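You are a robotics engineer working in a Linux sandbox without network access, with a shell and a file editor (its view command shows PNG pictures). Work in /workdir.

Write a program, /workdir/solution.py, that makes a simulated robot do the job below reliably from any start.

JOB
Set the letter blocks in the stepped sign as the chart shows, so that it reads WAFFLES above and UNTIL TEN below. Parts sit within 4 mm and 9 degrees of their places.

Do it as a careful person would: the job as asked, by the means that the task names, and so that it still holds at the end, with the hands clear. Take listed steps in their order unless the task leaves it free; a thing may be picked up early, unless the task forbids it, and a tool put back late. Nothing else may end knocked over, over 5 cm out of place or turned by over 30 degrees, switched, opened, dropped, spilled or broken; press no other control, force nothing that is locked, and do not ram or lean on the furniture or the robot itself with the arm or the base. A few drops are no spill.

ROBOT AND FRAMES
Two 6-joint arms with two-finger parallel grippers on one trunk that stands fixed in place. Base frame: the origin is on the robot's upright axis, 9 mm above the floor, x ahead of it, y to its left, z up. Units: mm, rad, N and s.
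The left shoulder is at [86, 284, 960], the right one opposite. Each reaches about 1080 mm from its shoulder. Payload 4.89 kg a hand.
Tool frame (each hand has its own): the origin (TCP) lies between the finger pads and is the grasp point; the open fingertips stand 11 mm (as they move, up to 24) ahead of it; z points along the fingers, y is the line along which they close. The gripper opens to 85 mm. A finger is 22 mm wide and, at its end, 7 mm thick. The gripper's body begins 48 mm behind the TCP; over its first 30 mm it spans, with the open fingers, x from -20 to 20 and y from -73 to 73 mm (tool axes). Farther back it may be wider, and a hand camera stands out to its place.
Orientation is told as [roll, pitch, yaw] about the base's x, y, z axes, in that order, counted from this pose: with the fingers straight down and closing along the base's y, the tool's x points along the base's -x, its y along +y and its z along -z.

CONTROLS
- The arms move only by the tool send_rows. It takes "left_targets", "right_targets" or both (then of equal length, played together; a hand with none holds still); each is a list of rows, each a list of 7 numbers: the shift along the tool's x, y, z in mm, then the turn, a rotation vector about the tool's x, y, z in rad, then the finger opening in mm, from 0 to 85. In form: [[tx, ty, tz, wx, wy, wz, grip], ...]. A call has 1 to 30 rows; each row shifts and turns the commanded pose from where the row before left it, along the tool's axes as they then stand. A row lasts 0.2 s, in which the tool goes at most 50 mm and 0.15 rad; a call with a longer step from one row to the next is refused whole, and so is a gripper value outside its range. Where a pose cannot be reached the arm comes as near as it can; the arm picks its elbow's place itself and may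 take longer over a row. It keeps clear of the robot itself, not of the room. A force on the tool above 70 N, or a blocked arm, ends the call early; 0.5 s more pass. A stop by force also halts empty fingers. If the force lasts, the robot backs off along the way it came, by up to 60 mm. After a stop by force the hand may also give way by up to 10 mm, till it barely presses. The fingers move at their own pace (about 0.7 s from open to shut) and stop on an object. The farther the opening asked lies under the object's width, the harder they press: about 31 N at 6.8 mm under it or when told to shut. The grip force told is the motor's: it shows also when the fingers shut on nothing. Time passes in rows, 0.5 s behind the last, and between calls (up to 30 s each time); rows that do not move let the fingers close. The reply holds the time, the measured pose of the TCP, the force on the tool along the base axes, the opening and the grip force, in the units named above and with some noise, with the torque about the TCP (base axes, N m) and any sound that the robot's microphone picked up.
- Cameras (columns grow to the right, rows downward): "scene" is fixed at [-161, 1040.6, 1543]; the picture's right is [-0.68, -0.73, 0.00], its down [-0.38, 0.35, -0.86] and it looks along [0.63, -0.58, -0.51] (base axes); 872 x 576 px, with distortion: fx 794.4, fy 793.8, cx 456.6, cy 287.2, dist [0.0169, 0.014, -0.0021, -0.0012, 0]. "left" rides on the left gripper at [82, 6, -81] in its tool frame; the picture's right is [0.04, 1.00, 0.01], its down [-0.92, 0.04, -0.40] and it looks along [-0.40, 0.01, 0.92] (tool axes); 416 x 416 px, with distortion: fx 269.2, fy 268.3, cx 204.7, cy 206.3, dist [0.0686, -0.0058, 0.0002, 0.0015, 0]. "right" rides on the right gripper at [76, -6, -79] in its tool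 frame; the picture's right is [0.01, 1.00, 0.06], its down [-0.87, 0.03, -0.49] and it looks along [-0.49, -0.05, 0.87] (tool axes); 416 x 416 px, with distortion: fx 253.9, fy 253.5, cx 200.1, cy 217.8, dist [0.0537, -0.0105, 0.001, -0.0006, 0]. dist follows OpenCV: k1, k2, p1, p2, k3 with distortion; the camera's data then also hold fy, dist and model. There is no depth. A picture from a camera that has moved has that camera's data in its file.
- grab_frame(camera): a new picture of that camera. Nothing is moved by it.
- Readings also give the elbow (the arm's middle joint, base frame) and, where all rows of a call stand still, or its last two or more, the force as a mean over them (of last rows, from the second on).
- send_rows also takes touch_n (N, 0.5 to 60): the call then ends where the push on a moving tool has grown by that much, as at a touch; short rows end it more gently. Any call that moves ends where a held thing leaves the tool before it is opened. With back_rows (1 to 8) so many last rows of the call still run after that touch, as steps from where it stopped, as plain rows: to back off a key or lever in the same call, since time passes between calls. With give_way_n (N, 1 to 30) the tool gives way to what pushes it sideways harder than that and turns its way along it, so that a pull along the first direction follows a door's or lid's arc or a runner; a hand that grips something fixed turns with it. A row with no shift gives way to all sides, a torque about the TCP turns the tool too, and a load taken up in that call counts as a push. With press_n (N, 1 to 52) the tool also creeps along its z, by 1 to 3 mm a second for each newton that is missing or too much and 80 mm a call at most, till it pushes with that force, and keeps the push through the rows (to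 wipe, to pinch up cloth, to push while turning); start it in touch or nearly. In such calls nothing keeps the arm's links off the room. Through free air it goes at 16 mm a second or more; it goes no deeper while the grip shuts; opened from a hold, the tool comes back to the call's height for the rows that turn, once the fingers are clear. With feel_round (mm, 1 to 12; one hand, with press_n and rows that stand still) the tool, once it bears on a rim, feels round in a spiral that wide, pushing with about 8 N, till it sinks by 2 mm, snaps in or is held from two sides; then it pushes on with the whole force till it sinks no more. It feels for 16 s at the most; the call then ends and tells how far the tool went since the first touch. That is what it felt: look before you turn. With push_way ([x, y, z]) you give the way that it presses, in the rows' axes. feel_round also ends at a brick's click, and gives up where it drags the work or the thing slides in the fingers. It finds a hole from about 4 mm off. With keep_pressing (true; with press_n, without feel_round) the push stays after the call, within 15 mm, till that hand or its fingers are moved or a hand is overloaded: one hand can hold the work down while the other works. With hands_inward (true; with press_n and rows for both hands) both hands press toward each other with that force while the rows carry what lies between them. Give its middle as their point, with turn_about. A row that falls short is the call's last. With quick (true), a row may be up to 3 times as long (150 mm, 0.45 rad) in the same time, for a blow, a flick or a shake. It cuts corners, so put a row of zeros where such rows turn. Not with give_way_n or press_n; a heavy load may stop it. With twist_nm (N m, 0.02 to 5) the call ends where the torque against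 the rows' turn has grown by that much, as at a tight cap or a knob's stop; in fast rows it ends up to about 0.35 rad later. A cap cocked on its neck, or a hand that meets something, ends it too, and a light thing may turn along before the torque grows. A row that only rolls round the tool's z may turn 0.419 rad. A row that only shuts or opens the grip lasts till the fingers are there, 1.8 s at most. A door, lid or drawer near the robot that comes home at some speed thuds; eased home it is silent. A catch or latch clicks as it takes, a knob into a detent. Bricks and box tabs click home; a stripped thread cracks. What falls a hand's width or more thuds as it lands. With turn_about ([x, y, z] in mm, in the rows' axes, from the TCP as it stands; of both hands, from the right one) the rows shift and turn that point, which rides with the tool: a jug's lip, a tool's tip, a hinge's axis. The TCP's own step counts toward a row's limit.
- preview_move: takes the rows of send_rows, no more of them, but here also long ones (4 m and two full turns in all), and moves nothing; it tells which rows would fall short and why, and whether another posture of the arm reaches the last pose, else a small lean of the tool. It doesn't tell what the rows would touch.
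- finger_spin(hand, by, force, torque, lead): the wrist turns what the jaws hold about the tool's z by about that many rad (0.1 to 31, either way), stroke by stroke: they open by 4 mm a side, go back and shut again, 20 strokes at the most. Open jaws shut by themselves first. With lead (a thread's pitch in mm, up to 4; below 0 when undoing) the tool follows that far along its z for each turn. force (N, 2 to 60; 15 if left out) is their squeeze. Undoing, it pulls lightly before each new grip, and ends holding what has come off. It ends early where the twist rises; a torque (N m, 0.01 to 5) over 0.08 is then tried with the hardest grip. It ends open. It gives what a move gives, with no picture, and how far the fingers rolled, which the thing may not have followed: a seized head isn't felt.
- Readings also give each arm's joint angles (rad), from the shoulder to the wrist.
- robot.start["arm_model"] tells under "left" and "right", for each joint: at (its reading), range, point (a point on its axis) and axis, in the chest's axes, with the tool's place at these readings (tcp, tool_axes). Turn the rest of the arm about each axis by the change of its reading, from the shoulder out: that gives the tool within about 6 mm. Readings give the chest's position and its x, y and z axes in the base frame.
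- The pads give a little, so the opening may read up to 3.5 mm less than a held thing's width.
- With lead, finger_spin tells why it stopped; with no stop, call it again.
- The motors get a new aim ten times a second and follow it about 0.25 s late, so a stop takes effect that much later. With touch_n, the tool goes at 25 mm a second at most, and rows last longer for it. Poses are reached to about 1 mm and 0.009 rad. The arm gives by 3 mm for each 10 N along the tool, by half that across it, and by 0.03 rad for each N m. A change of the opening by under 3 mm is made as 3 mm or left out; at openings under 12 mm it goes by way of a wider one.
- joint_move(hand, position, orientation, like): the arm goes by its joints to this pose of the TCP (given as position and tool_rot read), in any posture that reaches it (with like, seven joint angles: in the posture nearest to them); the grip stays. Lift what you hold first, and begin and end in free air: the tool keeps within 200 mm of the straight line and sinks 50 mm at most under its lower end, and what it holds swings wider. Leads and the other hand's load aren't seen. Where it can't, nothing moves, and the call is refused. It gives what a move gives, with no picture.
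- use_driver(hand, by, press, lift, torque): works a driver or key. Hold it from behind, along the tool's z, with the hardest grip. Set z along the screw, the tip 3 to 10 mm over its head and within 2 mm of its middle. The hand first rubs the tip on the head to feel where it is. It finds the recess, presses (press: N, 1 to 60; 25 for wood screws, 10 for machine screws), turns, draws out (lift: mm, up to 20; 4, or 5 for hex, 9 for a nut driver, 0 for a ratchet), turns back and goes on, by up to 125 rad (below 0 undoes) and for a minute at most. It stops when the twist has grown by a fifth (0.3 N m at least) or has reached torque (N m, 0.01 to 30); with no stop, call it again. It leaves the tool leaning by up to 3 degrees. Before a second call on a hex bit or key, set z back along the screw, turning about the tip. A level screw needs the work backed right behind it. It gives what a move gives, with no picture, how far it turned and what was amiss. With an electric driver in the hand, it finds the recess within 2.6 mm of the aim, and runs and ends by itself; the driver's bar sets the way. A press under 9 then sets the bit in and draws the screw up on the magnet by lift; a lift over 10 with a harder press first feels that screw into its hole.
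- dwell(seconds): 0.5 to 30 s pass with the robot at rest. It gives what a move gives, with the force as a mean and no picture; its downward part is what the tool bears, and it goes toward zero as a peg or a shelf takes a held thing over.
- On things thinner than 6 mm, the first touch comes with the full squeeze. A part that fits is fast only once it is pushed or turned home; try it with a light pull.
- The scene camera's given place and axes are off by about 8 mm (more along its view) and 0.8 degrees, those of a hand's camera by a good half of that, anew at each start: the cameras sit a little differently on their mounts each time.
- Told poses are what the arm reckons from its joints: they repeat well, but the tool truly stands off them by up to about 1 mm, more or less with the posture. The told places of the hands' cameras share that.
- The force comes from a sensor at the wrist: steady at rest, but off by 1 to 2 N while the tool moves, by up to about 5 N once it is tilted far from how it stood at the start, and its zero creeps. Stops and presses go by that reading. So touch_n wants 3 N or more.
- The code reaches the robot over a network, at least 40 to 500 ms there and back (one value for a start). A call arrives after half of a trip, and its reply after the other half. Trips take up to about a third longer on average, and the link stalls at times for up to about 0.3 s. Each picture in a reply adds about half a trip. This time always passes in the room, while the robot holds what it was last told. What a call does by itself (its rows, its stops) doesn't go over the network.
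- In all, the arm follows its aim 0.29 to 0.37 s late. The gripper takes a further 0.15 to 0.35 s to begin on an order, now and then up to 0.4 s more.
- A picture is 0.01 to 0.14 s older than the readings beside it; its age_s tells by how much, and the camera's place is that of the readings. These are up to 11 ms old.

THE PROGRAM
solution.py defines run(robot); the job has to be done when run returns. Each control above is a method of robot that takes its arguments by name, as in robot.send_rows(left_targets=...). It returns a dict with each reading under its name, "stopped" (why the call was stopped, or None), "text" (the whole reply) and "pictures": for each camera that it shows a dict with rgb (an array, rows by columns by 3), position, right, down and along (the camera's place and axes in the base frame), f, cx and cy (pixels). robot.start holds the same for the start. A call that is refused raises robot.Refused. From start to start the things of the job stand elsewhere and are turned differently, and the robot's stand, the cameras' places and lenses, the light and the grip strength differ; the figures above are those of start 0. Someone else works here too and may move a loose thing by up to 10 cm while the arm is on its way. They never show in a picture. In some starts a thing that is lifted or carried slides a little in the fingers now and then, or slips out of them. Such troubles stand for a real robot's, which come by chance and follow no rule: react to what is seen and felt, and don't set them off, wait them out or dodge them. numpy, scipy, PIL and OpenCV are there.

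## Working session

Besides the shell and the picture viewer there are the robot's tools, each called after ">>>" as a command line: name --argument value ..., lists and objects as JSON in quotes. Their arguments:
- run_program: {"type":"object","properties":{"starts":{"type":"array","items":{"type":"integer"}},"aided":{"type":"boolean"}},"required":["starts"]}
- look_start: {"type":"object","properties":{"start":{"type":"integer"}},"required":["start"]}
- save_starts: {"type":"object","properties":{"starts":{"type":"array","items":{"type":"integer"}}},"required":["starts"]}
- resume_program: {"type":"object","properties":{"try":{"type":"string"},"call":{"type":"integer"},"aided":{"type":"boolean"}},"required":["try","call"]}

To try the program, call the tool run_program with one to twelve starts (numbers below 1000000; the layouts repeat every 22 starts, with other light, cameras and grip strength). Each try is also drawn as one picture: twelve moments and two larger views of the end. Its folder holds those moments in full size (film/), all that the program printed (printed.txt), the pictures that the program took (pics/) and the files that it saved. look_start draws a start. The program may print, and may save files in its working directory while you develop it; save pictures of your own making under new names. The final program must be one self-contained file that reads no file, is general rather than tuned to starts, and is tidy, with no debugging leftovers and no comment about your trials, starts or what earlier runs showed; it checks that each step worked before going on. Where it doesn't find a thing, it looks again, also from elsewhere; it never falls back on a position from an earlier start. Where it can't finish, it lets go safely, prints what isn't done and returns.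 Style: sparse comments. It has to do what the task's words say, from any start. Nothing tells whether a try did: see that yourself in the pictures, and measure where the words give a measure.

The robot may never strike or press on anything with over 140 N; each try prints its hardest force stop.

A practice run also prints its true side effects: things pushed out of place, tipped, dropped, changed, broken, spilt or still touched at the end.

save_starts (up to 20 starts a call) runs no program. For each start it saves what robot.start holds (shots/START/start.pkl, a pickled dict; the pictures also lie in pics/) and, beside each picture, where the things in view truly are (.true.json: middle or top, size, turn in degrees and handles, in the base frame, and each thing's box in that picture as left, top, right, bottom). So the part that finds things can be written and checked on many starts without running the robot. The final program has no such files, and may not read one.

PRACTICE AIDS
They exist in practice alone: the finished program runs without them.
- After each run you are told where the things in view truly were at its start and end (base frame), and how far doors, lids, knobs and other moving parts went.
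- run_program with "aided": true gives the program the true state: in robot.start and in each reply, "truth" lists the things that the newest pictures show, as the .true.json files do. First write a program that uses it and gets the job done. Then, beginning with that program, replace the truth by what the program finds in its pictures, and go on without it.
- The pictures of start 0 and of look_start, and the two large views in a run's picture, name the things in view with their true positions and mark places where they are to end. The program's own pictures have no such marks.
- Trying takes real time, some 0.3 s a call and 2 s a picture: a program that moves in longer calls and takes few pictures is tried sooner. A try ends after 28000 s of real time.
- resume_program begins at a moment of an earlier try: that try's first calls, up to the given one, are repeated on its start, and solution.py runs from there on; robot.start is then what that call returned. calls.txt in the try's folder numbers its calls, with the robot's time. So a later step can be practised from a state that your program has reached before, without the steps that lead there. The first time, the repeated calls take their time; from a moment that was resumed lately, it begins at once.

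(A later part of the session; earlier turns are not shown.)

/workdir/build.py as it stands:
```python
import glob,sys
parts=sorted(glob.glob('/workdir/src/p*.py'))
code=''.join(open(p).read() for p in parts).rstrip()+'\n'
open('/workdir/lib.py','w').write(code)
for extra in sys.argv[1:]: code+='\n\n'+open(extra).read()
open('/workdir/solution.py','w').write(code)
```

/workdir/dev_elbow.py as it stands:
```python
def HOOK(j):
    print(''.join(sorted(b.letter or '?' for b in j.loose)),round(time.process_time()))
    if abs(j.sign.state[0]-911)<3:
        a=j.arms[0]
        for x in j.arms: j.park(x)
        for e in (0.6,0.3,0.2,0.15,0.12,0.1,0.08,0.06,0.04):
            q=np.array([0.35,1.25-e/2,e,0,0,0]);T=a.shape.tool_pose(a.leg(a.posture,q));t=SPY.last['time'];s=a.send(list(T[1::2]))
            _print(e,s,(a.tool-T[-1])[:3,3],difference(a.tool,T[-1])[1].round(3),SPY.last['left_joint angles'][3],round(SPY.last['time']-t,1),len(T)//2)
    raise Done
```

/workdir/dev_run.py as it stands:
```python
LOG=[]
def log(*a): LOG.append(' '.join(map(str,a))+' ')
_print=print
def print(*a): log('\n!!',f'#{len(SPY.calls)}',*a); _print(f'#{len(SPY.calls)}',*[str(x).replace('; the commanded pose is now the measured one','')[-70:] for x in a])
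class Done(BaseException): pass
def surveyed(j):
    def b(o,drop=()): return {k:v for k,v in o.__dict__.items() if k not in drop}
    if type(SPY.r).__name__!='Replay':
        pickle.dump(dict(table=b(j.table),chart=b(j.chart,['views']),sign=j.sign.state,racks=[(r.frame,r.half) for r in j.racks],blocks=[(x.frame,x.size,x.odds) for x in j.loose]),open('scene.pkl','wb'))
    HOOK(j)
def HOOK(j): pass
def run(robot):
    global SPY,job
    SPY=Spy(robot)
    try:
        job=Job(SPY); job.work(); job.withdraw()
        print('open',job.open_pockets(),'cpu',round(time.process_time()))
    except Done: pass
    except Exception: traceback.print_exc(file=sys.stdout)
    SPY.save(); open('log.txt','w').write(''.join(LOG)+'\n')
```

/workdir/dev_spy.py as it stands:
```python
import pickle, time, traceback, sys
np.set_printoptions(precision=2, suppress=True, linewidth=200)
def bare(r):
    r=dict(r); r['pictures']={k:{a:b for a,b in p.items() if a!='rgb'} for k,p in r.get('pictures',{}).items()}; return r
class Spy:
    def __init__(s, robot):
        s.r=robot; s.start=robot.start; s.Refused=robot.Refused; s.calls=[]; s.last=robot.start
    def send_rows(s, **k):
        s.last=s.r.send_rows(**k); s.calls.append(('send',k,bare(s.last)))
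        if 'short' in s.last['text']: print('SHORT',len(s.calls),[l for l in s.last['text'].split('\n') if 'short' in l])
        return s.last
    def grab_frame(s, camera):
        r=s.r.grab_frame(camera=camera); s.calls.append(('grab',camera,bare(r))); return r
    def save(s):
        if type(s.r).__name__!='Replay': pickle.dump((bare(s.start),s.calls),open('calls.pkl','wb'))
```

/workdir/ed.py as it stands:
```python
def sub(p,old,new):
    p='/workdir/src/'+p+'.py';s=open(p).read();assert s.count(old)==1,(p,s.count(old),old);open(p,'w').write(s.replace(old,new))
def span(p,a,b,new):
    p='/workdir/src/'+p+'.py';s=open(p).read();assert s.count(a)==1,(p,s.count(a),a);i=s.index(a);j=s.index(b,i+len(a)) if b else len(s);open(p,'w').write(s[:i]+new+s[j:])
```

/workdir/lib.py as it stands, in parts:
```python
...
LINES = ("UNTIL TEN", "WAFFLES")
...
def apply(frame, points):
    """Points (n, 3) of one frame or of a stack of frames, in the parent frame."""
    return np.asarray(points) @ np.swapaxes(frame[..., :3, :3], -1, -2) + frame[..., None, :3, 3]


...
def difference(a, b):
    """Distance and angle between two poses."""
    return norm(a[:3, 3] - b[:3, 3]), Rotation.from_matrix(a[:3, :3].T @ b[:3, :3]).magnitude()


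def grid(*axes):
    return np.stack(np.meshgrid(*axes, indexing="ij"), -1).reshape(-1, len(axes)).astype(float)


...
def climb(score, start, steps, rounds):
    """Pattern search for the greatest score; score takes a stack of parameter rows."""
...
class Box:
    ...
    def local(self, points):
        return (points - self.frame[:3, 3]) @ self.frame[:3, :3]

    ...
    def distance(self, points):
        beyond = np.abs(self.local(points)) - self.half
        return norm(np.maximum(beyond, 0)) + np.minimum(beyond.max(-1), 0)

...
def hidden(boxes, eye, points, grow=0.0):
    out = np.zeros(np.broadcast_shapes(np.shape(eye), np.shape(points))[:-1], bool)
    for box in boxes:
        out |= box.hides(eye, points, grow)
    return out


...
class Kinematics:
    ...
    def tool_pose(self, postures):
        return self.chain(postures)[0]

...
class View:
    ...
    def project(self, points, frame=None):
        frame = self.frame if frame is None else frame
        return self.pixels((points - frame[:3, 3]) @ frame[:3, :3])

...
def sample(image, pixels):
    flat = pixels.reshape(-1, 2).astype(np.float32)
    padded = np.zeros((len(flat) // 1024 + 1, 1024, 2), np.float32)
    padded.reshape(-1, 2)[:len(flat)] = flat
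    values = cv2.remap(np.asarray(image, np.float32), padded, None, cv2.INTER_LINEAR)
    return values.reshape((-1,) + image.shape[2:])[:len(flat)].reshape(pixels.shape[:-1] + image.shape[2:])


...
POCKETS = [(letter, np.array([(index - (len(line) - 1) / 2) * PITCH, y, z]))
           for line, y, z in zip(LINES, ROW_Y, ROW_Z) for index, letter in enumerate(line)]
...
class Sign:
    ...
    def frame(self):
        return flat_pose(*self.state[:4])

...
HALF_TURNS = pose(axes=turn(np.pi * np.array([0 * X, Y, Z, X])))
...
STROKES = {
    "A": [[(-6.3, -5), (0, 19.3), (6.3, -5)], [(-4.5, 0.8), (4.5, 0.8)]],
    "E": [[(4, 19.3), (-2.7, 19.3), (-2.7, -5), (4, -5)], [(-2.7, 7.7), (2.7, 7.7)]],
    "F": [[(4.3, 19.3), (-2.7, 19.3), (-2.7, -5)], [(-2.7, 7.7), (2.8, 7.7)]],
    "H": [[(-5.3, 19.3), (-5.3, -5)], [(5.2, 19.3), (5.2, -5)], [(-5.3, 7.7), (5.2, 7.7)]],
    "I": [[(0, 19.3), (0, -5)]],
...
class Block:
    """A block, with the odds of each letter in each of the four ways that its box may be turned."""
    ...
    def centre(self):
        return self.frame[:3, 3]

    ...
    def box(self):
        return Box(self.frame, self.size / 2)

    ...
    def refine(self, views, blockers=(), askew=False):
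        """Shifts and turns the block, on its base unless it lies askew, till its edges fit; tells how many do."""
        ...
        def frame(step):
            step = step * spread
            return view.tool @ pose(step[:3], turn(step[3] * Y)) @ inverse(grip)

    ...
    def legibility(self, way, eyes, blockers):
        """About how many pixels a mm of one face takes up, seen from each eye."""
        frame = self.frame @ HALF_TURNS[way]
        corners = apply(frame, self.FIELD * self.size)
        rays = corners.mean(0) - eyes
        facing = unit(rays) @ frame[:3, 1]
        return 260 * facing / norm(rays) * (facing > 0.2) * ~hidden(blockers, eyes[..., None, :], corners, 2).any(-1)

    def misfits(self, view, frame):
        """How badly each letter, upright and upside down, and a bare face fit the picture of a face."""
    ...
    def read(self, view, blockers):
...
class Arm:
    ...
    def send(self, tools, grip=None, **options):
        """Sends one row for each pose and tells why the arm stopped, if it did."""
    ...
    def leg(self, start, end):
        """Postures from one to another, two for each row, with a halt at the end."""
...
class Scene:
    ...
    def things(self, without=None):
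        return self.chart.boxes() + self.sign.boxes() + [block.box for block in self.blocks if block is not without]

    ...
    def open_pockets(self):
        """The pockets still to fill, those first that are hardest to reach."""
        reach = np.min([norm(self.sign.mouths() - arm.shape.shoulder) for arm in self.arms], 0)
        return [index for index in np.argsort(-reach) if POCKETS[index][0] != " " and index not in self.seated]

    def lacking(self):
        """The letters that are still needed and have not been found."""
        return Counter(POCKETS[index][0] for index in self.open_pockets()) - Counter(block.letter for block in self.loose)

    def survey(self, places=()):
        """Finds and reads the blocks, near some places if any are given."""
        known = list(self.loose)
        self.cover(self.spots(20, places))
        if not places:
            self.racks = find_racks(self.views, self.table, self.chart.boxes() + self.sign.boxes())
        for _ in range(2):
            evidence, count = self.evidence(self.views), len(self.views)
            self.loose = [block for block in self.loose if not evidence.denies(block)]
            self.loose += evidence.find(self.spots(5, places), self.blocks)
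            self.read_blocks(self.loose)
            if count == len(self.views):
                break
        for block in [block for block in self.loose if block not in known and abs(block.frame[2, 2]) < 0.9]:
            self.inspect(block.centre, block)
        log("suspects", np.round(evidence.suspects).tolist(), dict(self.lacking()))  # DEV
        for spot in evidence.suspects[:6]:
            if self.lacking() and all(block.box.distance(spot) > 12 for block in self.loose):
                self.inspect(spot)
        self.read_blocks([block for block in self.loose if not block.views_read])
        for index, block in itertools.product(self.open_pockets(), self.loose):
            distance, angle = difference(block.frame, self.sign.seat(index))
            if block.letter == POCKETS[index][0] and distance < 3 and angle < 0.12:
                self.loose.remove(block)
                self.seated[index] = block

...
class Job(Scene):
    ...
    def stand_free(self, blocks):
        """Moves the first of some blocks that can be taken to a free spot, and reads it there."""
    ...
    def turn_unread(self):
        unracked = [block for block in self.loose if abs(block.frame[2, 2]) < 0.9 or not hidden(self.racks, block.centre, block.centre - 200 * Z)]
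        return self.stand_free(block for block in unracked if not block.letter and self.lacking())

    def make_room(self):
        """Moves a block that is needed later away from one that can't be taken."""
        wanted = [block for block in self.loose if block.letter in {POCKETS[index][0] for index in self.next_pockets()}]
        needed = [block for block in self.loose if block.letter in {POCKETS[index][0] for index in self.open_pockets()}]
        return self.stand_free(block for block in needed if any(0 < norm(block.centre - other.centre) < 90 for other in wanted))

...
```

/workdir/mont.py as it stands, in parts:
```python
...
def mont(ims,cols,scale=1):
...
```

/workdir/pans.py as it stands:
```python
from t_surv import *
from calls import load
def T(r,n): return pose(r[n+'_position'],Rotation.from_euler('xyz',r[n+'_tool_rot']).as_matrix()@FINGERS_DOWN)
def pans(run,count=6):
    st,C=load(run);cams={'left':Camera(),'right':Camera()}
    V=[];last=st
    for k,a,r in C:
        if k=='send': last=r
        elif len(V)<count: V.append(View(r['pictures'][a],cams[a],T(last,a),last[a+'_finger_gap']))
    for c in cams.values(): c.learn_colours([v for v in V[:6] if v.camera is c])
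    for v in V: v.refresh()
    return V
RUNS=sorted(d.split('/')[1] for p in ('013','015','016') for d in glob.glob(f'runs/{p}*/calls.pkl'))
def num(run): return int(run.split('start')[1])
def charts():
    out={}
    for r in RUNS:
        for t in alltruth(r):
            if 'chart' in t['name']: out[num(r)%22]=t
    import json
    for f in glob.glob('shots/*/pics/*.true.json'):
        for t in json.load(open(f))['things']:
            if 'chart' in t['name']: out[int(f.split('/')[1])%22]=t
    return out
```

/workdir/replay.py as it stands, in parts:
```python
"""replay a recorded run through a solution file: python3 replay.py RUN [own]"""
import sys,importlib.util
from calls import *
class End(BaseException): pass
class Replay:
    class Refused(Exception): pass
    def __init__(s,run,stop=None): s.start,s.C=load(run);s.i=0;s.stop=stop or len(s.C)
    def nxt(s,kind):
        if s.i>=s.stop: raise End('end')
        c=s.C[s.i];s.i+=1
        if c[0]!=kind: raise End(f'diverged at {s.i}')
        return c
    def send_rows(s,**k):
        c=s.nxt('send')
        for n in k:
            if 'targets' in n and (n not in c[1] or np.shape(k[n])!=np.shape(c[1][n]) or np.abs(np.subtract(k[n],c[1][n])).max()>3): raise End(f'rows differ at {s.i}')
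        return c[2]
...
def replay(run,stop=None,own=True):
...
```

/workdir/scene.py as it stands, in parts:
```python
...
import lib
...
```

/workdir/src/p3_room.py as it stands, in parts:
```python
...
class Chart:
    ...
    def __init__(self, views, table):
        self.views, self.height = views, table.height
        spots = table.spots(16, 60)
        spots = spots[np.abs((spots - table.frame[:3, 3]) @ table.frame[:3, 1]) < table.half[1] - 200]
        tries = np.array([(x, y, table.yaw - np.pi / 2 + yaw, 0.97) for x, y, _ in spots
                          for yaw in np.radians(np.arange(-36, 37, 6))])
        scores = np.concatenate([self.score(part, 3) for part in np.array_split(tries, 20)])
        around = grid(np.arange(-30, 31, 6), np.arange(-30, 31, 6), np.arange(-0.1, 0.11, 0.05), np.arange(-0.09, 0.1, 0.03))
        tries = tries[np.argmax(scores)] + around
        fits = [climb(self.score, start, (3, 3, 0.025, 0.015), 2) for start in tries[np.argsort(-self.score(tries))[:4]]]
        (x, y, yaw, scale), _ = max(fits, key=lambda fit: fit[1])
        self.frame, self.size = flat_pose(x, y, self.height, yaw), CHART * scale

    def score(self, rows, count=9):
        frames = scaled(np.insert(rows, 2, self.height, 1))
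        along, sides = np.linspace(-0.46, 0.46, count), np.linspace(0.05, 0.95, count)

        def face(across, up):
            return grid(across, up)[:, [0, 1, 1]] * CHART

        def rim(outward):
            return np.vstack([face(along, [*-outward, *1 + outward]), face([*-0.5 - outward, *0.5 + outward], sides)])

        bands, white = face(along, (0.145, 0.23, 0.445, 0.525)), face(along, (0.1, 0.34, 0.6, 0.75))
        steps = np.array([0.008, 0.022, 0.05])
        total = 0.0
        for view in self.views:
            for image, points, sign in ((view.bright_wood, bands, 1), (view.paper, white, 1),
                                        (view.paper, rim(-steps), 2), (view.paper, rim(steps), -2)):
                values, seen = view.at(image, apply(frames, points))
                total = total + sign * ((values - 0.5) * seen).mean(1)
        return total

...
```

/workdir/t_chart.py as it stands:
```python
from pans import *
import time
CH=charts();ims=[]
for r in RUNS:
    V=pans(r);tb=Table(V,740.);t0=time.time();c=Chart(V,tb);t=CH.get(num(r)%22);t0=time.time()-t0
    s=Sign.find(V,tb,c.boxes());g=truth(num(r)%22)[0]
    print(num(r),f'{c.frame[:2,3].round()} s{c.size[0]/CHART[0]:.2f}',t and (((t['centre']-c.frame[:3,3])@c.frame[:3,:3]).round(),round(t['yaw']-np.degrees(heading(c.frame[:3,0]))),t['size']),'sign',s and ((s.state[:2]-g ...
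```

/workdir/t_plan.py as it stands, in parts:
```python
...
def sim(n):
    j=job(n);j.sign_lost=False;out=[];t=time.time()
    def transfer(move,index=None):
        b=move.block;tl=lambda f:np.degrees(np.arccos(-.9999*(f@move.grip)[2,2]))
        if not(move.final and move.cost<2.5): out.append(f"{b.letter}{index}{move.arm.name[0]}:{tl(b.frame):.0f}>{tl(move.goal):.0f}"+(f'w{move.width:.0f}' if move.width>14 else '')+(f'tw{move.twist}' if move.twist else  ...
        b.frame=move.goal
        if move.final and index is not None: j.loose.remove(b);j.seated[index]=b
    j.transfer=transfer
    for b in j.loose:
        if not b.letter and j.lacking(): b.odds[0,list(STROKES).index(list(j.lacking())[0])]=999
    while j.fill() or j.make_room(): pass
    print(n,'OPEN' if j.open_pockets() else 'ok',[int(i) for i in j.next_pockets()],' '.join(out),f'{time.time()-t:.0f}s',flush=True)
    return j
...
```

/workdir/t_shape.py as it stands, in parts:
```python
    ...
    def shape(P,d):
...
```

View /workdir/tmp/m.png

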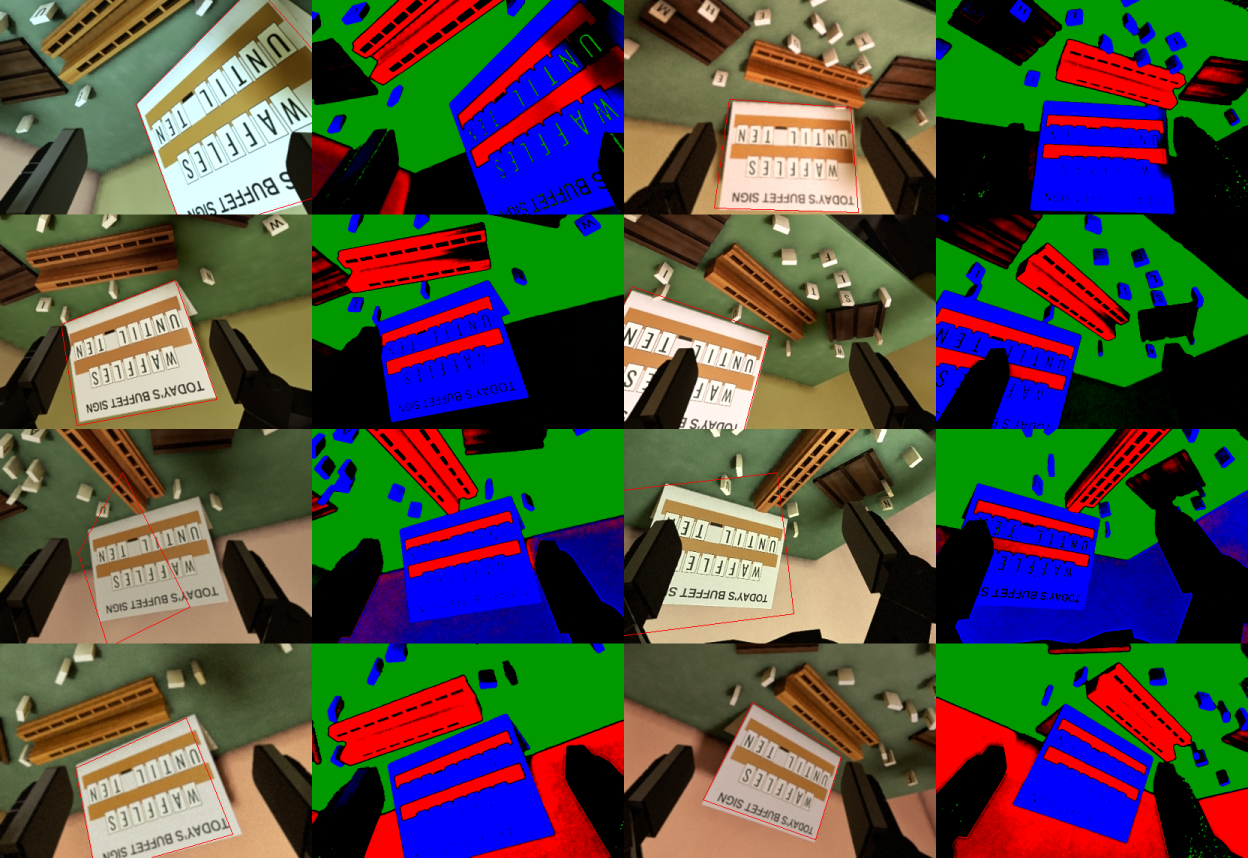

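```bash
cd /workdir && python3 - <<'E'
from ed import *
span('p3_room',"        scores = np.concatenate([self.score(part, 3)","        self.frame, self.size = flat_pose",
"""        scores = np.concatenate([self.score(part, 5) for part in np.array_split(tries, 20)])
        fits = [climb(self.score, start, (10, 10, 0.05, 0.04), 3) for start in tries[np.argsort(-scores)[:24]]]
        (x, y, yaw, scale), _ = max(fits, key=lambda fit: fit[1])
        self.fits = fits  # DEV
""")
sub('p3_room',"((view.bright_wood, bands, 1), (view.paper, white, 1),","((view.bright_wood, bands, 2), (view.paper, white, 2),")
E
python3 build.py; sed -i "s/f'{t0:.1f}s')/f'{t0:.1f}s',sum(norm(f[0][:2]-c.frame[:2,3])<20 for f in c.fits),round(max(f[1] for f in c.fits),1),round(max([0]+[f[1] for f in c.fits if norm(f[0][:2]-c.frame[:2,3])>60]),1))/" t_chart.py; python3 t_chart.py
```

```text
1 [987. 314.] s1.00 None sign (array([-2.,  0.]), 0) 356.0 [ 727. 1219.] 4.1s 22 4.3 0
12 [971. 130.] s0.92 (array([ -2.,  97., 125.]), 1, [398.0, 183.0, 252.0]) sign (array([-11.,   2.]), 0) 350.0 [ 701. 1182.] 4.0s 22 5.3 0
14 [1047.   78.] s0.88 (array([-10.,  92., 120.]), -2, [389.0, 178.0, 246.0]) sign (array([-12.,   9.]), 0) 356.0 [ 695. 1207.] 4.0s 23 3.9 0
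6 [1054.   -6.] s1.03 None sign (array([2., 5.]), 2) 354.0 [ 729. 1226.] 3.8s 9 3.9 0
110 [993. 215.] s1.04 None sign (array([-1., -3.]), 0) 334.0 [ 695. 1180.] 3.6s 21 5.2 0
111 [979. 326.] s1.00 None sign (array([ 2., -1.]), 0) 356.0 [ 718. 1206.] 3.6s 18 4.8 2.9
112 [1030.  109.] s1.01 None sign (array([-5.,  2.]), 0) 349.0 [ 701. 1198.] 3.7s 22 5.9 3.0
113 [1014.  240.] s0.99 None sign (array([-8.,  8.]), 1) 337.0 [ 716. 1187.] 4.0s 20 4.4 2.1
114 [845. 596.] s1.05 None sign (array([ 4., -1.]), -1) 358.0 [ 712. 1183.] 3.7s 20 4.6 3.0
115 [1017. -218.] s1.01 None sign (array([-7.,  3.]), 0) 336.0 [ 710. 1192.] 3.6s 19 5.1 2.7
116 [1057.  -10.] s1.01 None sign (array([-5., -1.]), 0) 354.0 [ 703. 1185.] 3.9s 23 5.6 3.3
117 [1046.  198.] s0.90 None sign (array([-2., -5.]), 0) 347.0 [ 706. 1199.] 3.7s 9 5.3 3.4
118 [797. 572.] s0.97 None sign (array([ 3., -3.]), 1) 335.0 [ 716. 1177.] 4.1s 20 5.4 2.5
119 [786. 657.] s0.98 None sign (array([ 0., -0.]), 0) 339.0 [ 715. 1216.] 4.0s 19 6.4 3.4
124 [1045.   84.] s0.89 (array([ -7.,  94., 120.]), 0, [389.0, 178.0, 246.0]) sign (array([-16., -15.]), 0) 356.0 [ 719. 1205.] 4.4s 20 4.6 2.7
```

```bash
cd /workdir && python3 - <<'E'
from ed import *
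sub('p3_room',"        self.fits = fits  # DEV\n","")
E
python3 build.py; cat > t_unread.py <<'E'
from replay import *
import os
rows=[]
for run in sys.argv[1:]:
    m=replay(run);j=m.job
    for b in j.loose:
        if b.letter: continue
        L=list(m.STROKES);top=np.argsort(-b.odds,None)[:3]
        print(run,b.centre.round(),[(L[i%13],i//13,b.odds.flat[i].round(1)) for i in top],b.sharpness.round(2))
        ims=[]
        for v in j.views:
            if v not in b.views_read: continue
            way=0 if b.box.local(v.eye)[1]<0 else 2;sh=b.legibility(way,v.eye,j.things(b))
            s=m.Block(b.frame@m.HALF_TURNS[way],b.size)
            if sh<.15: continue
            sup=s.refine([v],j.things(b));le,ba=b.misfits(v,s.frame);o=np.argsort(le,None)[:3]
            print('  ',way,f'sh{sh:.2f} sup{sup:.2f} bare{ba:.0f}',[(L[i%13],int(i//13),float((le.flat[i]/ba).round(2))) for i in o])
            P=m.grid(np.arange(30,-30,-.33),[-6],np.arange(-22,22,.33))[:,::-1].reshape(182,134,3)/m.BLOCK
            ims.append(m.sample(v.rgb,v.project(m.apply(s.frame,P*b.size))).astype(np.uint8)[...,::-1])
        rows+=(ims+[np.zeros((182,134,3),np.uint8)]*10)[:10]
cv2.imwrite('tmp/m.png',mont(rows,10,1))
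E
python3 t_unread.py 015_start115 015_start116 015_start117
```

```text
#126 ?AEEFFHILLMNNPSTTU 55
015_start115 [1081.  219.  760.] [('W', np.int64(0), np.float64(20.0)), ('N', np.int64(0), np.float64(12.4)), ('H', np.int64(0), np.float64(11.5))] [0.28 0.28 0.35 0.35]
   2 sh0.33 sup0.97 bare2 [('I', 1, 4.130000114440918), ('I', 0, 4.269999980926514), ('L', 1, 5.070000171661377)]
   2 sh0.33 sup1.00 bare2 [('I', 1, 3.6700000762939453), ('I', 0, 3.7200000286102295), ('T', 1, 4.5)]
   2 sh0.24 sup0.75 bare2 [('I', 1, 3.630000114440918), ('I', 0, 3.940000057220459), ('T', 1, 4.710000038146973)]
   2 sh0.34 sup0.91 bare2 [('I', 1, 4.920000076293945), ('I', 0, 5.539999961853027), ('L', 1, 6.480000019073486)]
   2 sh0.24 sup0.95 bare2 [('I', 1, 4.579999923706055), ('I', 0, 4.650000095367432), ('L', 1, 5.809999942779541)]
   2 sh0.26 sup0.94 bare5 [('I', 1, 1.809999942779541), ('I', 0, 1.899999976158142), ('T', 1, 2.119999885559082)]
   2 sh0.33 sup0.91 bare4 [('I', 1, 3.5999999046325684), ('I', 0, 3.740000009536743), ('T', 1, 4.190000057220459)]
   2 sh0.35 sup0.90 bare2 [('I', 1, 3.140000104904175), ('I', 0, 3.8499999046325684), ('T', 1, 4.110000133514404)]
   0 sh0.28 sup0.89 bare81 [('W', 0, 0.11999999731779099), ('N', 0, 0.28999999165534973), ('H', 0, 0.3199999928474426)]
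#89 ?AEEFFHILLMNPSTTUW 85
015_start116 [ 794. -334.  765.] [('N', np.int64(0), np.float64(22.2)), ('H', np.int64(0), np.float64(17.6)), ('U', np.int64(0), np.float64(13.7))] [0.31 0.31 0.36 0.36]
   2 sh0.30 sup0.97 bare4 [('I', 1, 2.9700000286102295), ('I', 0, 3.0), ('L', 0, 3.559999942779541)]
   2 sh0.25 sup1.00 bare3 [('I', 1, 2.930000066757202), ('I', 0, 3.390000104904175), ('L', 0, 3.619999885559082)]
   2 sh0.32 sup0.98 bare3 [('I', 1, 3.2799999713897705), ('I', 0, 3.450000047683716), ('T', 1, 4.03000020980835)]
   2 sh0.36 sup0.97 bare3 [('I', 1, 3.25), ('I', 0, 3.5299999713897705), ('T', 1, 3.8299999237060547)]
   0 sh0.31 sup0.91 bare112 [('N', 0, 0.12999999523162842), ('H', 0, 0.20000000298023224), ('U', 0, 0.28999999165534973)]
#119 ?AEEFFHILLMNPSTTUW 145
015_start117 [1054. -151.  763.] [('N', np.int64(0), np.float64(25.4)), ('H', np.int64(0), np.float64(19.2)), ('M', np.int64(0), np.float64(15.5))] [0.32 0.32 0.47 0.47]
   2 sh0.24 sup0.94 bare2 [('I', 1, 2.440000057220459), ('I', 0, 2.4700000286102295), ('T', 1, 3.0899999141693115)]
   2 sh0.24 sup0.85 bare2 [('I', 0, 4.159999847412109), ('I', 1, 4.360000133514404), ('T', 0, 5.28000020980835)]
   2 sh0.47 sup1.00 bare2 [('I', 1, 5.679999828338623), ('I', 0, 5.900000095367432), ('T', 1, 6.619999885559082)]
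   0 sh0.32 sup0.95 bare70 [('N', 0, 0.10999999940395355), ('H', 0, 0.1899999976158142), ('M', 0, 0.27000001072883606)]
```

View /workdir/tmp/m.png

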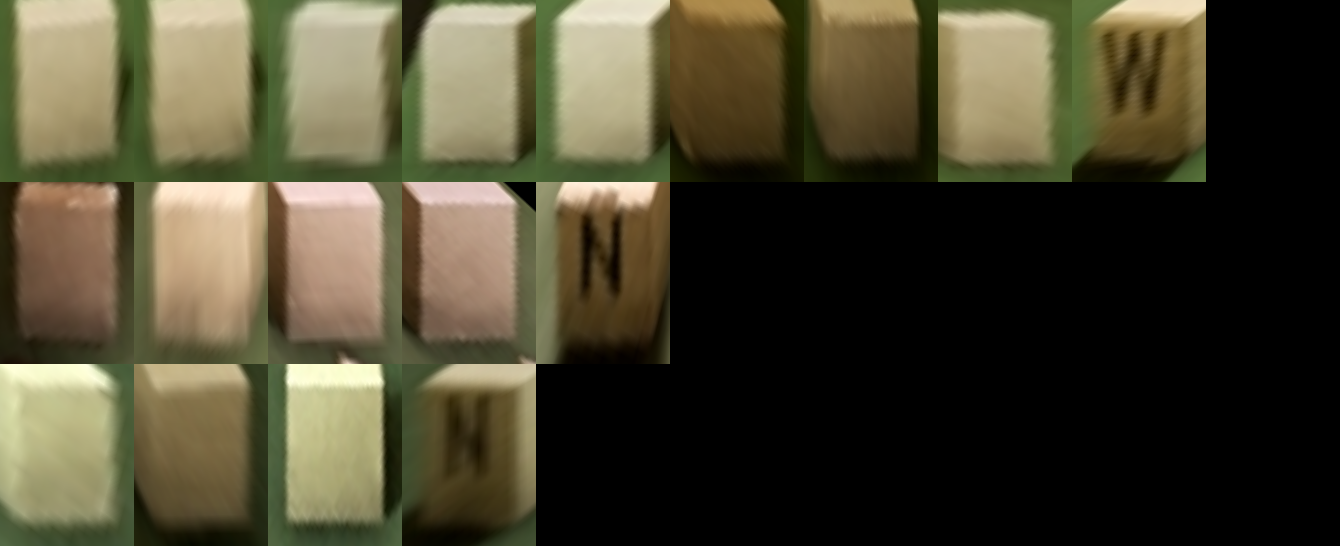

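```bash
cd /workdir && python3 - <<'E'
from ed import *
span('p7_job',"    def survey(self, places=()):","        known = list(self.loose)",
'''    def unread(self):
        """The unread blocks, but for those that stand in a rack."""
        return [block for block in self.loose if not block.letter
                and (abs(block.frame[2, 2]) < 0.9 or not hidden(self.racks, block.centre, block.centre - 200 * Z))]

    def survey(self, places=()):
        """Finds and reads the blocks, near some places if any are given."""
''')
sub('p7_job',"            if self.lacking() and all(block.box.distance(spot) > 12","            if self.lacking() > len(self.unread()) and all(block.box.distance(spot) > 12")
span('p7_job','        """The letters that are still needed and have not been found."""',"    def unread",
'''        """How many letters are still needed and have not been found."""
        needed = Counter(POCKETS[index][0] for index in self.open_pockets())
        return sum((needed - Counter(block.letter for block in self.loose)).values())

''')
sub('p7_job',"dict(self.lacking())","self.lacking()")
span('p8_set',"        unracked = [","    def make_room","        return self.stand_free(self.unread() if self.lacking() else [])\n\n")
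E
python3 build.py; python3 - <<'E'
s=open('/workdir/t_plan.py').read()
s=s.replace("if not b.letter and j.lacking(): b.odds[0,list(STROKES).index(list(j.lacking())[0])]=999","if not b.letter and j.lacking(): b.odds[0,list(STROKES).index(list(Counter(''.join(LINES).replace(' ',''))-Counter(x.letter for x in j.loose))[0])]=999")
open('/workdir/t_plan.py','w').write(s)
E
ls scenes; (python3 t_plan.py 110 111 112 113 &  python3 t_plan.py 115 116 117 119; wait)
```

```text
110.pkl
111.pkl
112.pkl
113.pkl
115.pkl
116.pkl
117.pkl
119.pkl
14.pkl
110 ok [] L13r:23>23 16s
115 ok [] I3r:23>23w30 T6l:1>1 W9l:38>38w30 S15r:15>15w30 27s
111 ok [] I3r:30>30w32 E14l:30>30 22s
116 ok [] N1l:30>30 U0l:23>23 N8r:23>23w31 S15l:1>1 A10r:38>38 41s
112 ok [] I3r:30>30w31 T2l:1>1 L13r:23>23 E14r:30>30 W9l:1>1 54s
117 ok [] T6l:30>30 E7l:1>1 N8r:30>30w31 E14l:1>1 42s
119 ok []  5s
113 OPEN [11] I3r:45>45tw-0.5 N1r:23>23w30 L13l:30>30w30 32s
```

```bash
cd /workdir && sed -i 's/^    raise Done/        raise Done/' dev_elbow.py && python3 build.py dev_spy.py dev_run.py dev_elbow.py
```

```text
(no output)
```

>>> run_program --starts '[124,113,115]' --aided true

```text
start 124: the program ran to its end; ended at 259 s after 90 calls; force stops 0; side effects: none; picture: runs/016_start124/film.png
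truly, at the start (base frame, mm): stepped sign middle [911.0, 76.0, 768.0], turned -97.0 degrees; letter n block middle [904.0, 301.0, 761.0], turned 64.0 degrees; letter f block middle [932.0, 512.0, 761.0], turned 12.0 degrees; letter s block middle [642.0, 531.0, 761.0], turned 1.0 degrees; letter f block middle [916.0, 349.0, 761.0], turned 1.0 degrees; letter l block middle [741.0, 246.0, 761.0], turned 45.0 degrees; letter w block middle [682.0, 152.0, 761.0], turned 23.0 degrees; letter t block middle [758.0, 506.0, 752.0], turned 43.0 degrees; letter t block middle [759.0, 189.0, 761.0], turned 65.0 degrees; letter a block middle [647.0, -257.0, 761.0], turned 120.0 degrees; letter n block middle [639.0, -174.0, 761.0], turned -115.0 degrees; letter l block middle [770.0, 126.0, 761.0], turned 118.0 degrees; letter e block middle [799.0, -13.0, 761.0], turned 136.0 degrees; letter i block middle [644.0, 60.0, 761.0], turned -117.0 degrees; letter u block middle [1033.0, -166.0, 761.0], turned 15.0 degrees; letter e block middle [921.0, -140.0, 761.0], turned 174.0 degrees
truly, at the end (base frame, mm): stepped sign middle [911.0, 76.0, 768.0], turned -97.0 degrees; letter n block middle [904.0, 301.0, 761.0], turned 64.0 degrees; letter f block middle [932.0, 512.0, 761.0], turned 12.0 degrees; letter s block middle [642.0, 531.0, 761.0], turned 1.0 degrees; letter f block middle [916.0, 349.0, 761.0], turned 1.0 degrees; letter l block middle [741.0, 246.0, 761.0], turned 45.0 degrees; letter w block middle [682.0, 152.0, 761.0], turned 23.0 degrees; letter t block middle [758.0, 506.0, 752.0], turned 43.0 degrees; letter t block middle [759.0, 189.0, 761.0], turned 65.0 degrees; letter a block middle [647.0, -257.0, 761.0], turned 120.0 degrees; letter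 n block middle [639.0, -174.0, 761.0], turned -115.0 degrees; letter l block middle [770.0, 126.0, 761.0], turned 118.0 degrees; letter e block middle [799.0, -13.0, 761.0], turned 136.0 degrees; letter i block middle [644.0, 60.0, 761.0], turned -117.0 degrees; letter u block middle [1033.0, -166.0, 761.0], turned 15.0 degrees; letter e block middle [921.0, -140.0, 761.0], turned 174.0 degrees
#88 ?AEEFFHILLMNNPSTUW 44
Traceback (most recent call last):
  File "solution.py", line 1886, in run
    job=Job(SPY); job.work(); job.withdraw()
                  ~~~~~~~~^^
  File "solution.py", line 1834, in work
    surveyed(self)  # DEV
    ~~~~~~~~^^^^^^
  File "solution.py", line 1880, in surveyed
    HOOK(j)
    ~~~~^^^
  File "solution.py", line 1900, in HOOK
    _print(e,s,(a.tool-T[-1])[:3,3],difference(a.tool,T[-1])[1].round(3),SPY.last['left_joint angles'][3],round(SPY.last['time']-t,1),len(T)//2)
                                    ^^^^^^^^^^^^^^^^^^^^^^^^^^^^^^^^^
AttributeError: 'float' object has no attribute 'round'

start 113: the program ran to its end; ended at 1000 s after 413 calls; force stops 0; side effects: none; picture: runs/016_start113/film.png
truly, at the start (base frame, mm): stepped sign middle [861.0, 282.0, 761.0], turned -69.0 degrees; letter n block middle [711.0, 208.0, 754.0], turned 29.0 degrees; letter f block middle [1016.0, 526.0, 754.0], turned -7.0 degrees; letter s block middle [886.0, 634.0, 754.0], turned -129.0 degrees; letter f block middle [911.0, 422.0, 754.0], turned 102.0 degrees; letter l block middle [625.0, 406.0, 754.0], turned -102.0 degrees; letter w block middle [674.0, 669.0, 754.0], turned -50.0 degrees; letter t block middle [675.0, 275.0, 754.0], turned 101.0 degrees; letter t block middle [727.0, 353.0, 754.0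], turned -82.0 degrees; letter a block middle [727.0, -150.0, 754.0], turned 88.0 degrees; letter n block middle [920.0, -167.0, 754.0], turned 39.0 degrees; letter l block middle [1006.0, 50.0, 754.0], turned -86.0 degrees; letter e block middle [768.0, 235.0, 754.0], turned -106.0 degrees; letter i block middle [1072.0, -90.0, 754.0], turned -138.0 degrees; letter u block middle [759.0, -63.0, 754.0], turned -103.0 degrees; letter e block middle [862.0, 74.0, 754.0], turned 89.0 degrees
truly, at the end (base frame, mm): stepped sign middle [861.0, 282.0, 761.0], turned -69.0 degrees; letter n block middle [889.0, 139.0, 768.0], turned -68.0 degrees; letter f block middle [871.0, 325.0, 801.0], turned -68.0 degrees; letter s block middle [925.0, 192.0, 801.0], turned -68.0 degrees; letter f block middle [885.0, 292.0, 801.0], turned -69.0 degrees; letter l block middle [836.0, 272.0, 768.0], turned -68.0 degrees; letter w block middle [845.0, 390.0, 801.0], turned -68.0 degrees; letter t block middle [810.0, 339.0, 768.0], turned -68.0 degrees; letter t block middle [863.0, 205.0, 768.0], turned -68.0 degrees; letter a block middle [859.0, 358.0, 801.0], turned -68.0 degrees; letter n block middle [797.0, 371.0, 768.0], turned -68.0 degrees; letter l block middle [898.0, 259.0, 801.0], turned -68.0 degrees; letter e block middle [875.0, 173.0, 768.0], turned -68.0 degrees; letter i block middle [1072.0, -90.0, 754.0], turned -138.0 degrees; letter u block middle [783.0, 405.0, 768.0], turned -68.0 degrees; letter e block middle [911.0, 226.0, 801.0], turned -68.0 degrees
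#68 AEEFFHILLMNNPSTTUW 42
#345 Setback: something lies where a block was to go
#348 Setback: something lies where a block was to go
#413 open [np.int64(3)] cpu 126

start 115: the program ran to its end; ended at 752 s after 329 calls; force stops 0; side effects: none; picture: runs/016_start115/film.png
truly, at the start (base frame, mm): stepped sign middle [840.0, -100.0, 767.0], turned -106.0 degrees; letter n block middle [782.0, 27.0, 761.0], turned 150.0 degrees; letter f block middle [660.0, -3.0, 761.0], turned -168.0 degrees; letter s block middle [981.0, -158.0, 761.0], turned 99.0 degrees; letter f block middle [920.0, -190.0, 761.0], turned -103.0 degrees; letter l block middle [727.0, -25.0, 761.0], turned 130.0 degrees; letter w block middle [1081.0, 218.0, 761.0], turned 110.0 degrees; letter t block middle [757.0, -85.0, 761.0], turned -142.0 degrees; letter t block middle [788.0, 348.0, 761.0], turned -89.0 degrees; letter a block middle [695.0, -79.0, 761.0], turned -100.0 degrees; letter n block middle [909.0, -266.0, 761.0], turned 133.0 degrees; letter l block middle [655.0, -176.0, 761.0], turned 53.0 degrees; letter e block middle [607.0, -293.0, 761.0], turned 58.0 degrees; letter i block middle [601.0, -541.0, 761.0], turned -168.0 degrees; letter u block middle [730.0, -158.0, 761.0], turned 4.0 degrees; letter e block middle [726.0, -532.0, 761.0], turned -120.0 degrees
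truly, at the end (base frame, mm): stepped sign middle [840.0, -100.0, 767.0], turned -106.0 degrees; letter n block middle [845.0, 10.0, 774.0], turned -106.0 degrees; letter f block middle [875.0, -73.0, 807.0], turned -106.0 degrees; letter s block middle [837.0, -209.0, 807.0], turned -105.0 degrees; letter f block middle [865.0, -106.0, 807.0], turned -106.0 degrees; letter l block middle [816.0, -92.0, 774.0], turned -106.0 degrees; letter w block middle [894.0, -4.0, 807.0], turned -106.0 degrees; letter t block middle [835.0, -25.0, 774.0], turned -105.0 degrees; letter t block middle [796.0, -160.0, 774.0], turned -106.0 degrees; letter a block middle [885.0, -38.0, 807.0], turned -105.0 degrees; letter n block middle [777.0, -229.0, 774.0], turned -106.0 degrees; letter l block middle [856.0, -140.0, 807.0], turned -106.0 degrees; letter e block middle [787.0, -195.0, 774.0], turned -106.0 degrees; letter i block middle [825.0, -59.0, 774.0], turned -105.0 degrees; letter u block middle [853.0, 44.0, 774.0], turned -106.0 degrees; letter e block middle [847.0, -175.0, 807.0], turned -106.0 degrees
#73 ?AEEFFHILLMNNPSTTU 50
#329 open [] cpu 84
```

```bash
cd /workdir; cat runs/016_start113/log.txt; cat runs/016_start115/log.txt;  cat runs/016_start124/log.txt; python3 t_surv.py 016
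```

```text
cal [4, 4] [[860.13 281.37 731.43   5.09   0.94]
 [860.08 281.51 732.35   5.09   0.94]] suspects [[872.0, -123.0, 763.0], [930.0, -108.0, 751.0], [835.0, -111.0, 749.0], [846.0, -68.0, 751.0], [911.0, -96.0, 747.0], [892.0, -136.0, 757.0], [814.0, -101.0, 742.0], [878.0, -97.0, 771.0], [853.0, -106.0, 743.0], [871.0, -143.0, 744.0], [845.0, -131.0, 759.0], [940.0, -121.0, 749.0], [824.0, -142.0, 739.0], [823.0, 418.0, 802.0], [850.0, -89.0, 741.0]] 0 30 views AEEFFHILLMNNPSTTUW 
!! #68 AEEFFHILLMNNPSTTUW 42 
#68 N8 l c0.0 w11 t1 tw0.0 F see 0.5 0.01 0.99 held [ 0.1  -0.34  0.08] -0.003 0.84 sign 0.99 sign 0.92 in -1.0 [-1. -0.  3.] 
#81 E7 l c0.0 w11 t1 tw0.0 F see 0.5 0.01 0.92 held [-0.18  0.02  0.06] 0.001 0.79 sign 0.98 sign 0.95 in -0.9 [ 0. -0.  2.] 
#94 T6 l c0.0 w11 t1 tw0.0 F see 0.6 0.01 0.97 held [ 0.08 -0.49  0.13] -0.002 0.85 sign 1.00 sign 0.96 in -0.5 [-0. -0.  2.] 
#107 L4 l c0.0 w11 t1 tw0.0 F see 0.2 0.02 0.96 held [ 0.05 -0.11  0.14] 0.001 0.81 sign 0.98 sign 0.92 in -0.9 [-1.  0.  3.] 
#120 T2 l c0.0 w11 t1 tw0.0 F see 0.7 0.01 0.97 held [0.53 0.03 0.15] -0.003 0.79 sign 0.99 sign 0.90 in -0.6 [-0.  0.  3.] 
#133 N1 r c4.4 w30 t15 tw0.0 [716. 226.] see 1.6 0.02 0.85 held [-0.43 -0.08 -0.12] -0.003 0.75 cov 0 down 0.1 see 0.2 0.02 0.88 
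#145 N1 l c0.0 w11 t1 tw0.0 F see 1.0 0.00 0.96 held [-0.23 -0.28  0.07] -0.003 0.88 sign 0.99 sign 0.90 in -0.3 [-0. -1.  5.] 
#160 U0 l c0.0 w11 t1 tw0.0 F see 0.7 0.00 0.95 held [-0.04  0.05  0.14] -0.002 0.86 sign 0.99 sign 0.91 in -0.5 [-1.  0.  4.] sign 0.88 suspects [[818.0, 292.0, 787.0], [915.0, 184.0, 808.0], [725.0, -253.0, 752.0], [747.0, -340.0, 752.0], [719.0, -228.0, 752.0], [734.0, -290.0, 752.0], [824.0, 271.0, 782.0], [741.0, -318.0, 752.0], [854.0, 212.0, 799.0], [859.0, 181.0, 777.0]] 0 sign 0.89 suspects [[816.0, 292.0, 780.0], [726.0, -258.0, 754.0], [734.0, -290.0, 750.0], [858.0, 189.0, 783.0], [720.0, -233.0, 751.0], [924.0, 190.0, 819.0], [713.0, -204.0, 751.0], [745.0, -336.0, 748.0], [826.0, 264.0, 777.0], [855.0, 215.0, 807.0]] 0 
#275 S15 l c0.2 w11 t1 tw0.0 F see 1.7 0.03 0.95 held [-0.5  -0.36  0.16] -0.002 0.87 sign 0.93 sign 0.92 in -0.4 [-1. -0.  5.] 
#288 E14 l c0.0 w11 t1 tw0.0 F see 1.3 0.00 0.94 held [ 0.05 -0.14  0.11] -0.002 0.78 sign 0.80 sign 0.88 in -0.8 [-1. -0.  4.] 
#301 L13 l c4.7 w30 t30 tw0.0 [716. 226.] see 1.1 0.04 0.94 held [-0.09 -0.18  0.01] -0.000 0.65 cov 0 down 0.3 see 0.1 0.02 0.85 
#312 L13 l c0.0 w11 t1 tw0.0 F see 0.2 0.00 0.95 held [0.13 0.03 0.08] -0.002 0.79 sign 0.90 sign 0.89 in -1.4 [-1. -0.  3.] 
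#325 F12 l c0.0 w11 t1 tw0.0 F see 2.4 0.01 0.92 held [ 0.16 -0.25  0.18] -0.002 0.91 sign 0.90 sign 0.87 in -0.8 [-0. -1.  3.] 
#338 F11 l c4.3 w11 t30 tw0.0 [716. 226.] see 0.6 0.06 0.98 held [0.04 0.14 0.02] -0.003 0.84 cov 43 
!! #345 Setback: something lies where a block was to go held [-0.31 -0.06 -0.21] -0.001 0.80 cov 49 
!! #348 Setback: something lies where a block was to go held [ 0.05 -0.14  0.03] -0.003 0.79 cov 0 down -0.1 see 0.8 0.01 1.00 sign 0.92 suspects [[821.0, 309.0, 794.0], [816.0, 289.0, 769.0]] 0 
#365 F11 l c0.0 w11 t1 tw0.0 F see 0.6 0.01 0.97 held [ 0.24 -0.11  0.13] -0.003 0.82 sign 0.90 sign 0.91 in -0.9 [-1.  0.  3.] 
#378 A10 l c0.0 w11 t1 tw0.0 F see 1.0 0.01 0.94 held [ 0.15 -0.36  0.16] -0.003 0.90 sign 0.91 sign 0.90 in -0.9 [ 2. -1.  2.] 
#391 W9 l c0.0 w11 t1 tw0.0 F see 1.0 0.02 0.94 held [-0.12  0.11  0.07] -0.002 0.80 sign 0.91 sign 0.93 in -1.5 [-1. -1.  4.] sign 0.75 
back UNTLTENWAFFLES 3 0.81/0.9/0.04 0.78/1.3/0.00 0.82/0.1/0.00 0.85/0.9/0.02 0.90/0.7/0.01 0.84/0.9/0.01 0.91/0.6/0.01 0.82/0.2/0.01 0.82/1.1/0.01 0.82/1.1/0.00 0.84/0.7/0.01 0.86/0.9/0.01 0.85/0.4/0.02 0.85/1.1/0.01 
!! #413 open [np.int64(3)] cpu 126 
cal [4, 4] [[840.15 -99.94 738.44   4.44   0.94]
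 [841.1  -99.03 735.73   4.44   0.94]] suspects [[817.0, -235.0, 808.0], [740.0, -431.0, 772.0], [727.0, -466.0, 771.0], [759.0, -436.0, 769.0], [814.0, -251.0, 807.0], [785.0, 269.0, 748.0], [824.0, -216.0, 812.0], [733.0, -416.0, 761.0], [776.0, 216.0, 765.0], [735.0, -445.0, 774.0]] 1 32 views ?AEEFFHILLMNNPSTTU 
!! #73 ?AEEFFHILLMNNPSTTU 50 
#73 N1 l c0.0 w11 t1 tw0.0 F see 0.9 0.01 0.96 held [-0.23 -0.52  0.01] -0.001 0.78 sign 1.00 sign 0.93 in 0.6 [ 0. -1.  4.] 
#86 U0 l c0.0 w11 t1 tw0.0 F see 2.0 0.01 0.97 held [ 0.07  0.36 -0.06] 0.000 0.85 sign 0.98 sign 0.90 in 0.8 [ 0. -1.  4.] 
#99 T2 r c0.0 w11 t1 tw0.0 F see 0.9 0.00 0.94 held [-0.23  0.4   0.13] -0.000 0.85 sign 1.00 sign 0.93 in -1.9 [-0. -1.  2.] 
#113 I3 r c4.5 w30 t23 tw0.0 [ 911. -433.] see 0.9 0.03 0.94 held [-0.29 -0.87  0.03] 0.006 0.83 cov 0 down 0.4 see 1.1 0.01 0.85 
#124 I3 r c0.0 w11 t1 tw0.0 F see 0.6 0.00 0.94 held [0.24 0.14 0.04] -0.001 0.79 sign 0.99 sign 0.91 in -1.7 [-0. -1.  3.] 
#137 L4 r c0.0 w11 t1 tw0.0 F see 0.3 0.00 0.99 held [ 0.04 -0.86  0.11] -0.001 0.87 sign 0.96 sign 0.90 in 7.7 [-0. -1.  2.] WORKED -1.6 
#152 T6 l c3.0 w11 t1 tw0.0 [745.  42.] see 0.8 0.00 0.95 held [0.63 0.51 0.12] -0.001 0.90 cov 0 down 0.2 see 0.9 0.01 0.99 
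#164 T6 r c0.0 w11 t1 tw0.0 F see 2.2 0.02 0.85 held [ 0.4  -0.41  0.06] -0.003 0.88 sign 0.98 sign 0.93 in -2.1 [-0. -1.  2.] 
#178 E7 r c0.0 w11 t1 tw0.0 F see 0.3 0.03 0.88 held [ 0.14 -0.86  0.1 ] -0.001 0.82 sign 0.96 sign 0.95 in -2.2 [ 0. -1.  1.] 
#191 N8 r c0.0 w11 t1 tw0.0 F see 1.1 0.00 1.00 held [-0.48 -0.68  0.06] -0.001 0.81 sign 0.97 sign 0.92 in -1.8 [-1. -1.  2.] 
#206 A10 r c0.4 w11 t8 tw0.0 F see 0.6 0.03 0.91 held [ 0.08 -0.53  0.05] -0.001 0.87 sign 0.97 sign 0.97 in -1.5 [0. 0. 1.] 
#219 F11 r c0.1 w11 t1 tw0.0 F see 0.7 0.03 0.96 held [0.01 0.5  0.08] -0.001 0.87 sign 0.75 sign 0.87 in -2.2 [-0. -1.  1.] 
#232 F12 r c0.0 w11 t1 tw0.0 F see 1.3 0.00 0.90 held [ 0.14 -0.56  0.07] -0.000 0.84 sign 0.91 sign 1.00 in -2.0 [-0. -1.  1.] 
#245 L13 r c0.0 w11 t1 tw0.0 F see 0.7 0.01 0.94 held [ 0.39 -0.85  0.12] -0.001 0.88 sign 0.91 sign 0.95 in -2.2 [-1. -1.  2.] 
#258 E14 r c0.9 w11 t15 tw0.0 F see 0.1 0.01 0.95 held [0.08 0.31 0.03] -0.003 0.90 sign 0.90 sign 0.92 in -2.1 [-1. -1.  1.] 
#271 S15 r c4.3 w30 t15 tw0.0 [ 930. -236.] see 0.2 0.00 0.88 held [-0.49 -0.36  0.54] 0.001 0.61 cov 0 down 0.6 see 0.3 0.01 0.88 
#282 S15 r c0.0 w11 t1 tw0.0 F see 1.5 0.02 0.97 held [-0.19 -0.36  0.06] -0.000 0.85 sign 0.95 sign 0.86 in -1.9 [ 0. -1.  1.] 
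#295 NoneNone l c5.2 w30 t38 tw0.0 F see 0.5 0.01 0.93 held [ 0.11 -0.16 -0.07] -0.000 0.70 cov 0 down 0.3 see 0.4 0.01 0.89 
#310 W9 r c0.8 w11 t15 tw0.0 F see 0.2 0.00 0.95 held [-0.04 -0.37  0.06] -0.001 0.89 sign 0.69 sign 0.90 in -1.5 [ 1. -1.  1.] sign 0.96 
back UNTILTENWAFFLES 2 0.88/1.0/0.02 0.78/0.5/0.03 0.88/0.5/0.03 0.85/0.4/0.03 0.95/0.9/0.00 0.95/1.2/0.01 0.86/1.0/0.00 0.90/1.7/0.03 0.78/0.4/0.03 0.73/0.1/0.02 0.84/0.7/0.02 0.77/0.6/0.03 0.90/0.6/0.01 0.97/1.4/0.01 0.84/0.6/0.01 
!! #329 open [] cpu 84 
cal [4, 4] [[910.54  76.31 738.16   4.59   0.98]
 [910.94  77.63 737.97   4.59   0.99]] suspects [[760.0, 507.0, 744.0]] 1 askew [760. 507. 744.] [2.92 2.92 2.88 2.88 2.92 2.89 2.91 2.9 ] [0.88 0.88 0.88 0.88 0.88 0.88 0.88 0.88] 39 views ?AEEFFHILLMNNPSTUW 
!! #88 ?AEEFFHILLMNNPSTUW 44 
113 sign [-0.9 -0.6] tab [ 710. 1193.] 14 racks 2 err 1.6 [('P', [647.0, 546.0, 760.0]), ('H', [821.0, -78.0, 760.0]), ('M', [902.0, -114.0, 760.0])]
115 sign [0.6 0.5] tab [ 716. 1213.] -10 racks 2 err 2.2 None=w[1081.0, 218.0, 761.0]y110.0 lead4.2 [('P', [773.0, 246.0, 766.0]), ('H', [690.0, -397.0, 766.0]), ('M', [743.0, -466.0, 766.0])]
124 sign [-0.3  1. ] tab [ 715. 1202.] 2 racks 2 err 1.7 None=t[758.0, 506.0, 752.0]y43.0 lead0.0 [('M', [847.0, -269.0, 768.0]), ('P', [639.0, 428.0, 768.0]), ('H', [754.0, -274.0, 768.0])]
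```

```bash
cd /workdir && cat > dev_elbow2.py <<'E'
def run(robot):
    global SPY
    SPY=Spy(robot)
    a=Arm(SPY,'left')
    for e in (0.6,0.3,0.2,0.15,0.12,0.1,0.08,0.06,0.04,0.0):
        q=np.array([0.35,1.2-e/2,e,0,0,0]);T=a.shape.tool_pose(a.leg(a.posture,q));t=SPY.last['time'];s=a.send(list(T[1::2]))
        _print(e,s,(a.tool-T[-1])[:3,3],round(difference(a.tool,T[-1])[1],3),SPY.last['left_joint angles'][3],round(SPY.last['time']-t,1),len(T)//2)
E
python3 build.py dev_spy.py dev_elbow2.py; python3 calls.py 016_start113 343 352 q
```

```text
(no output)
```

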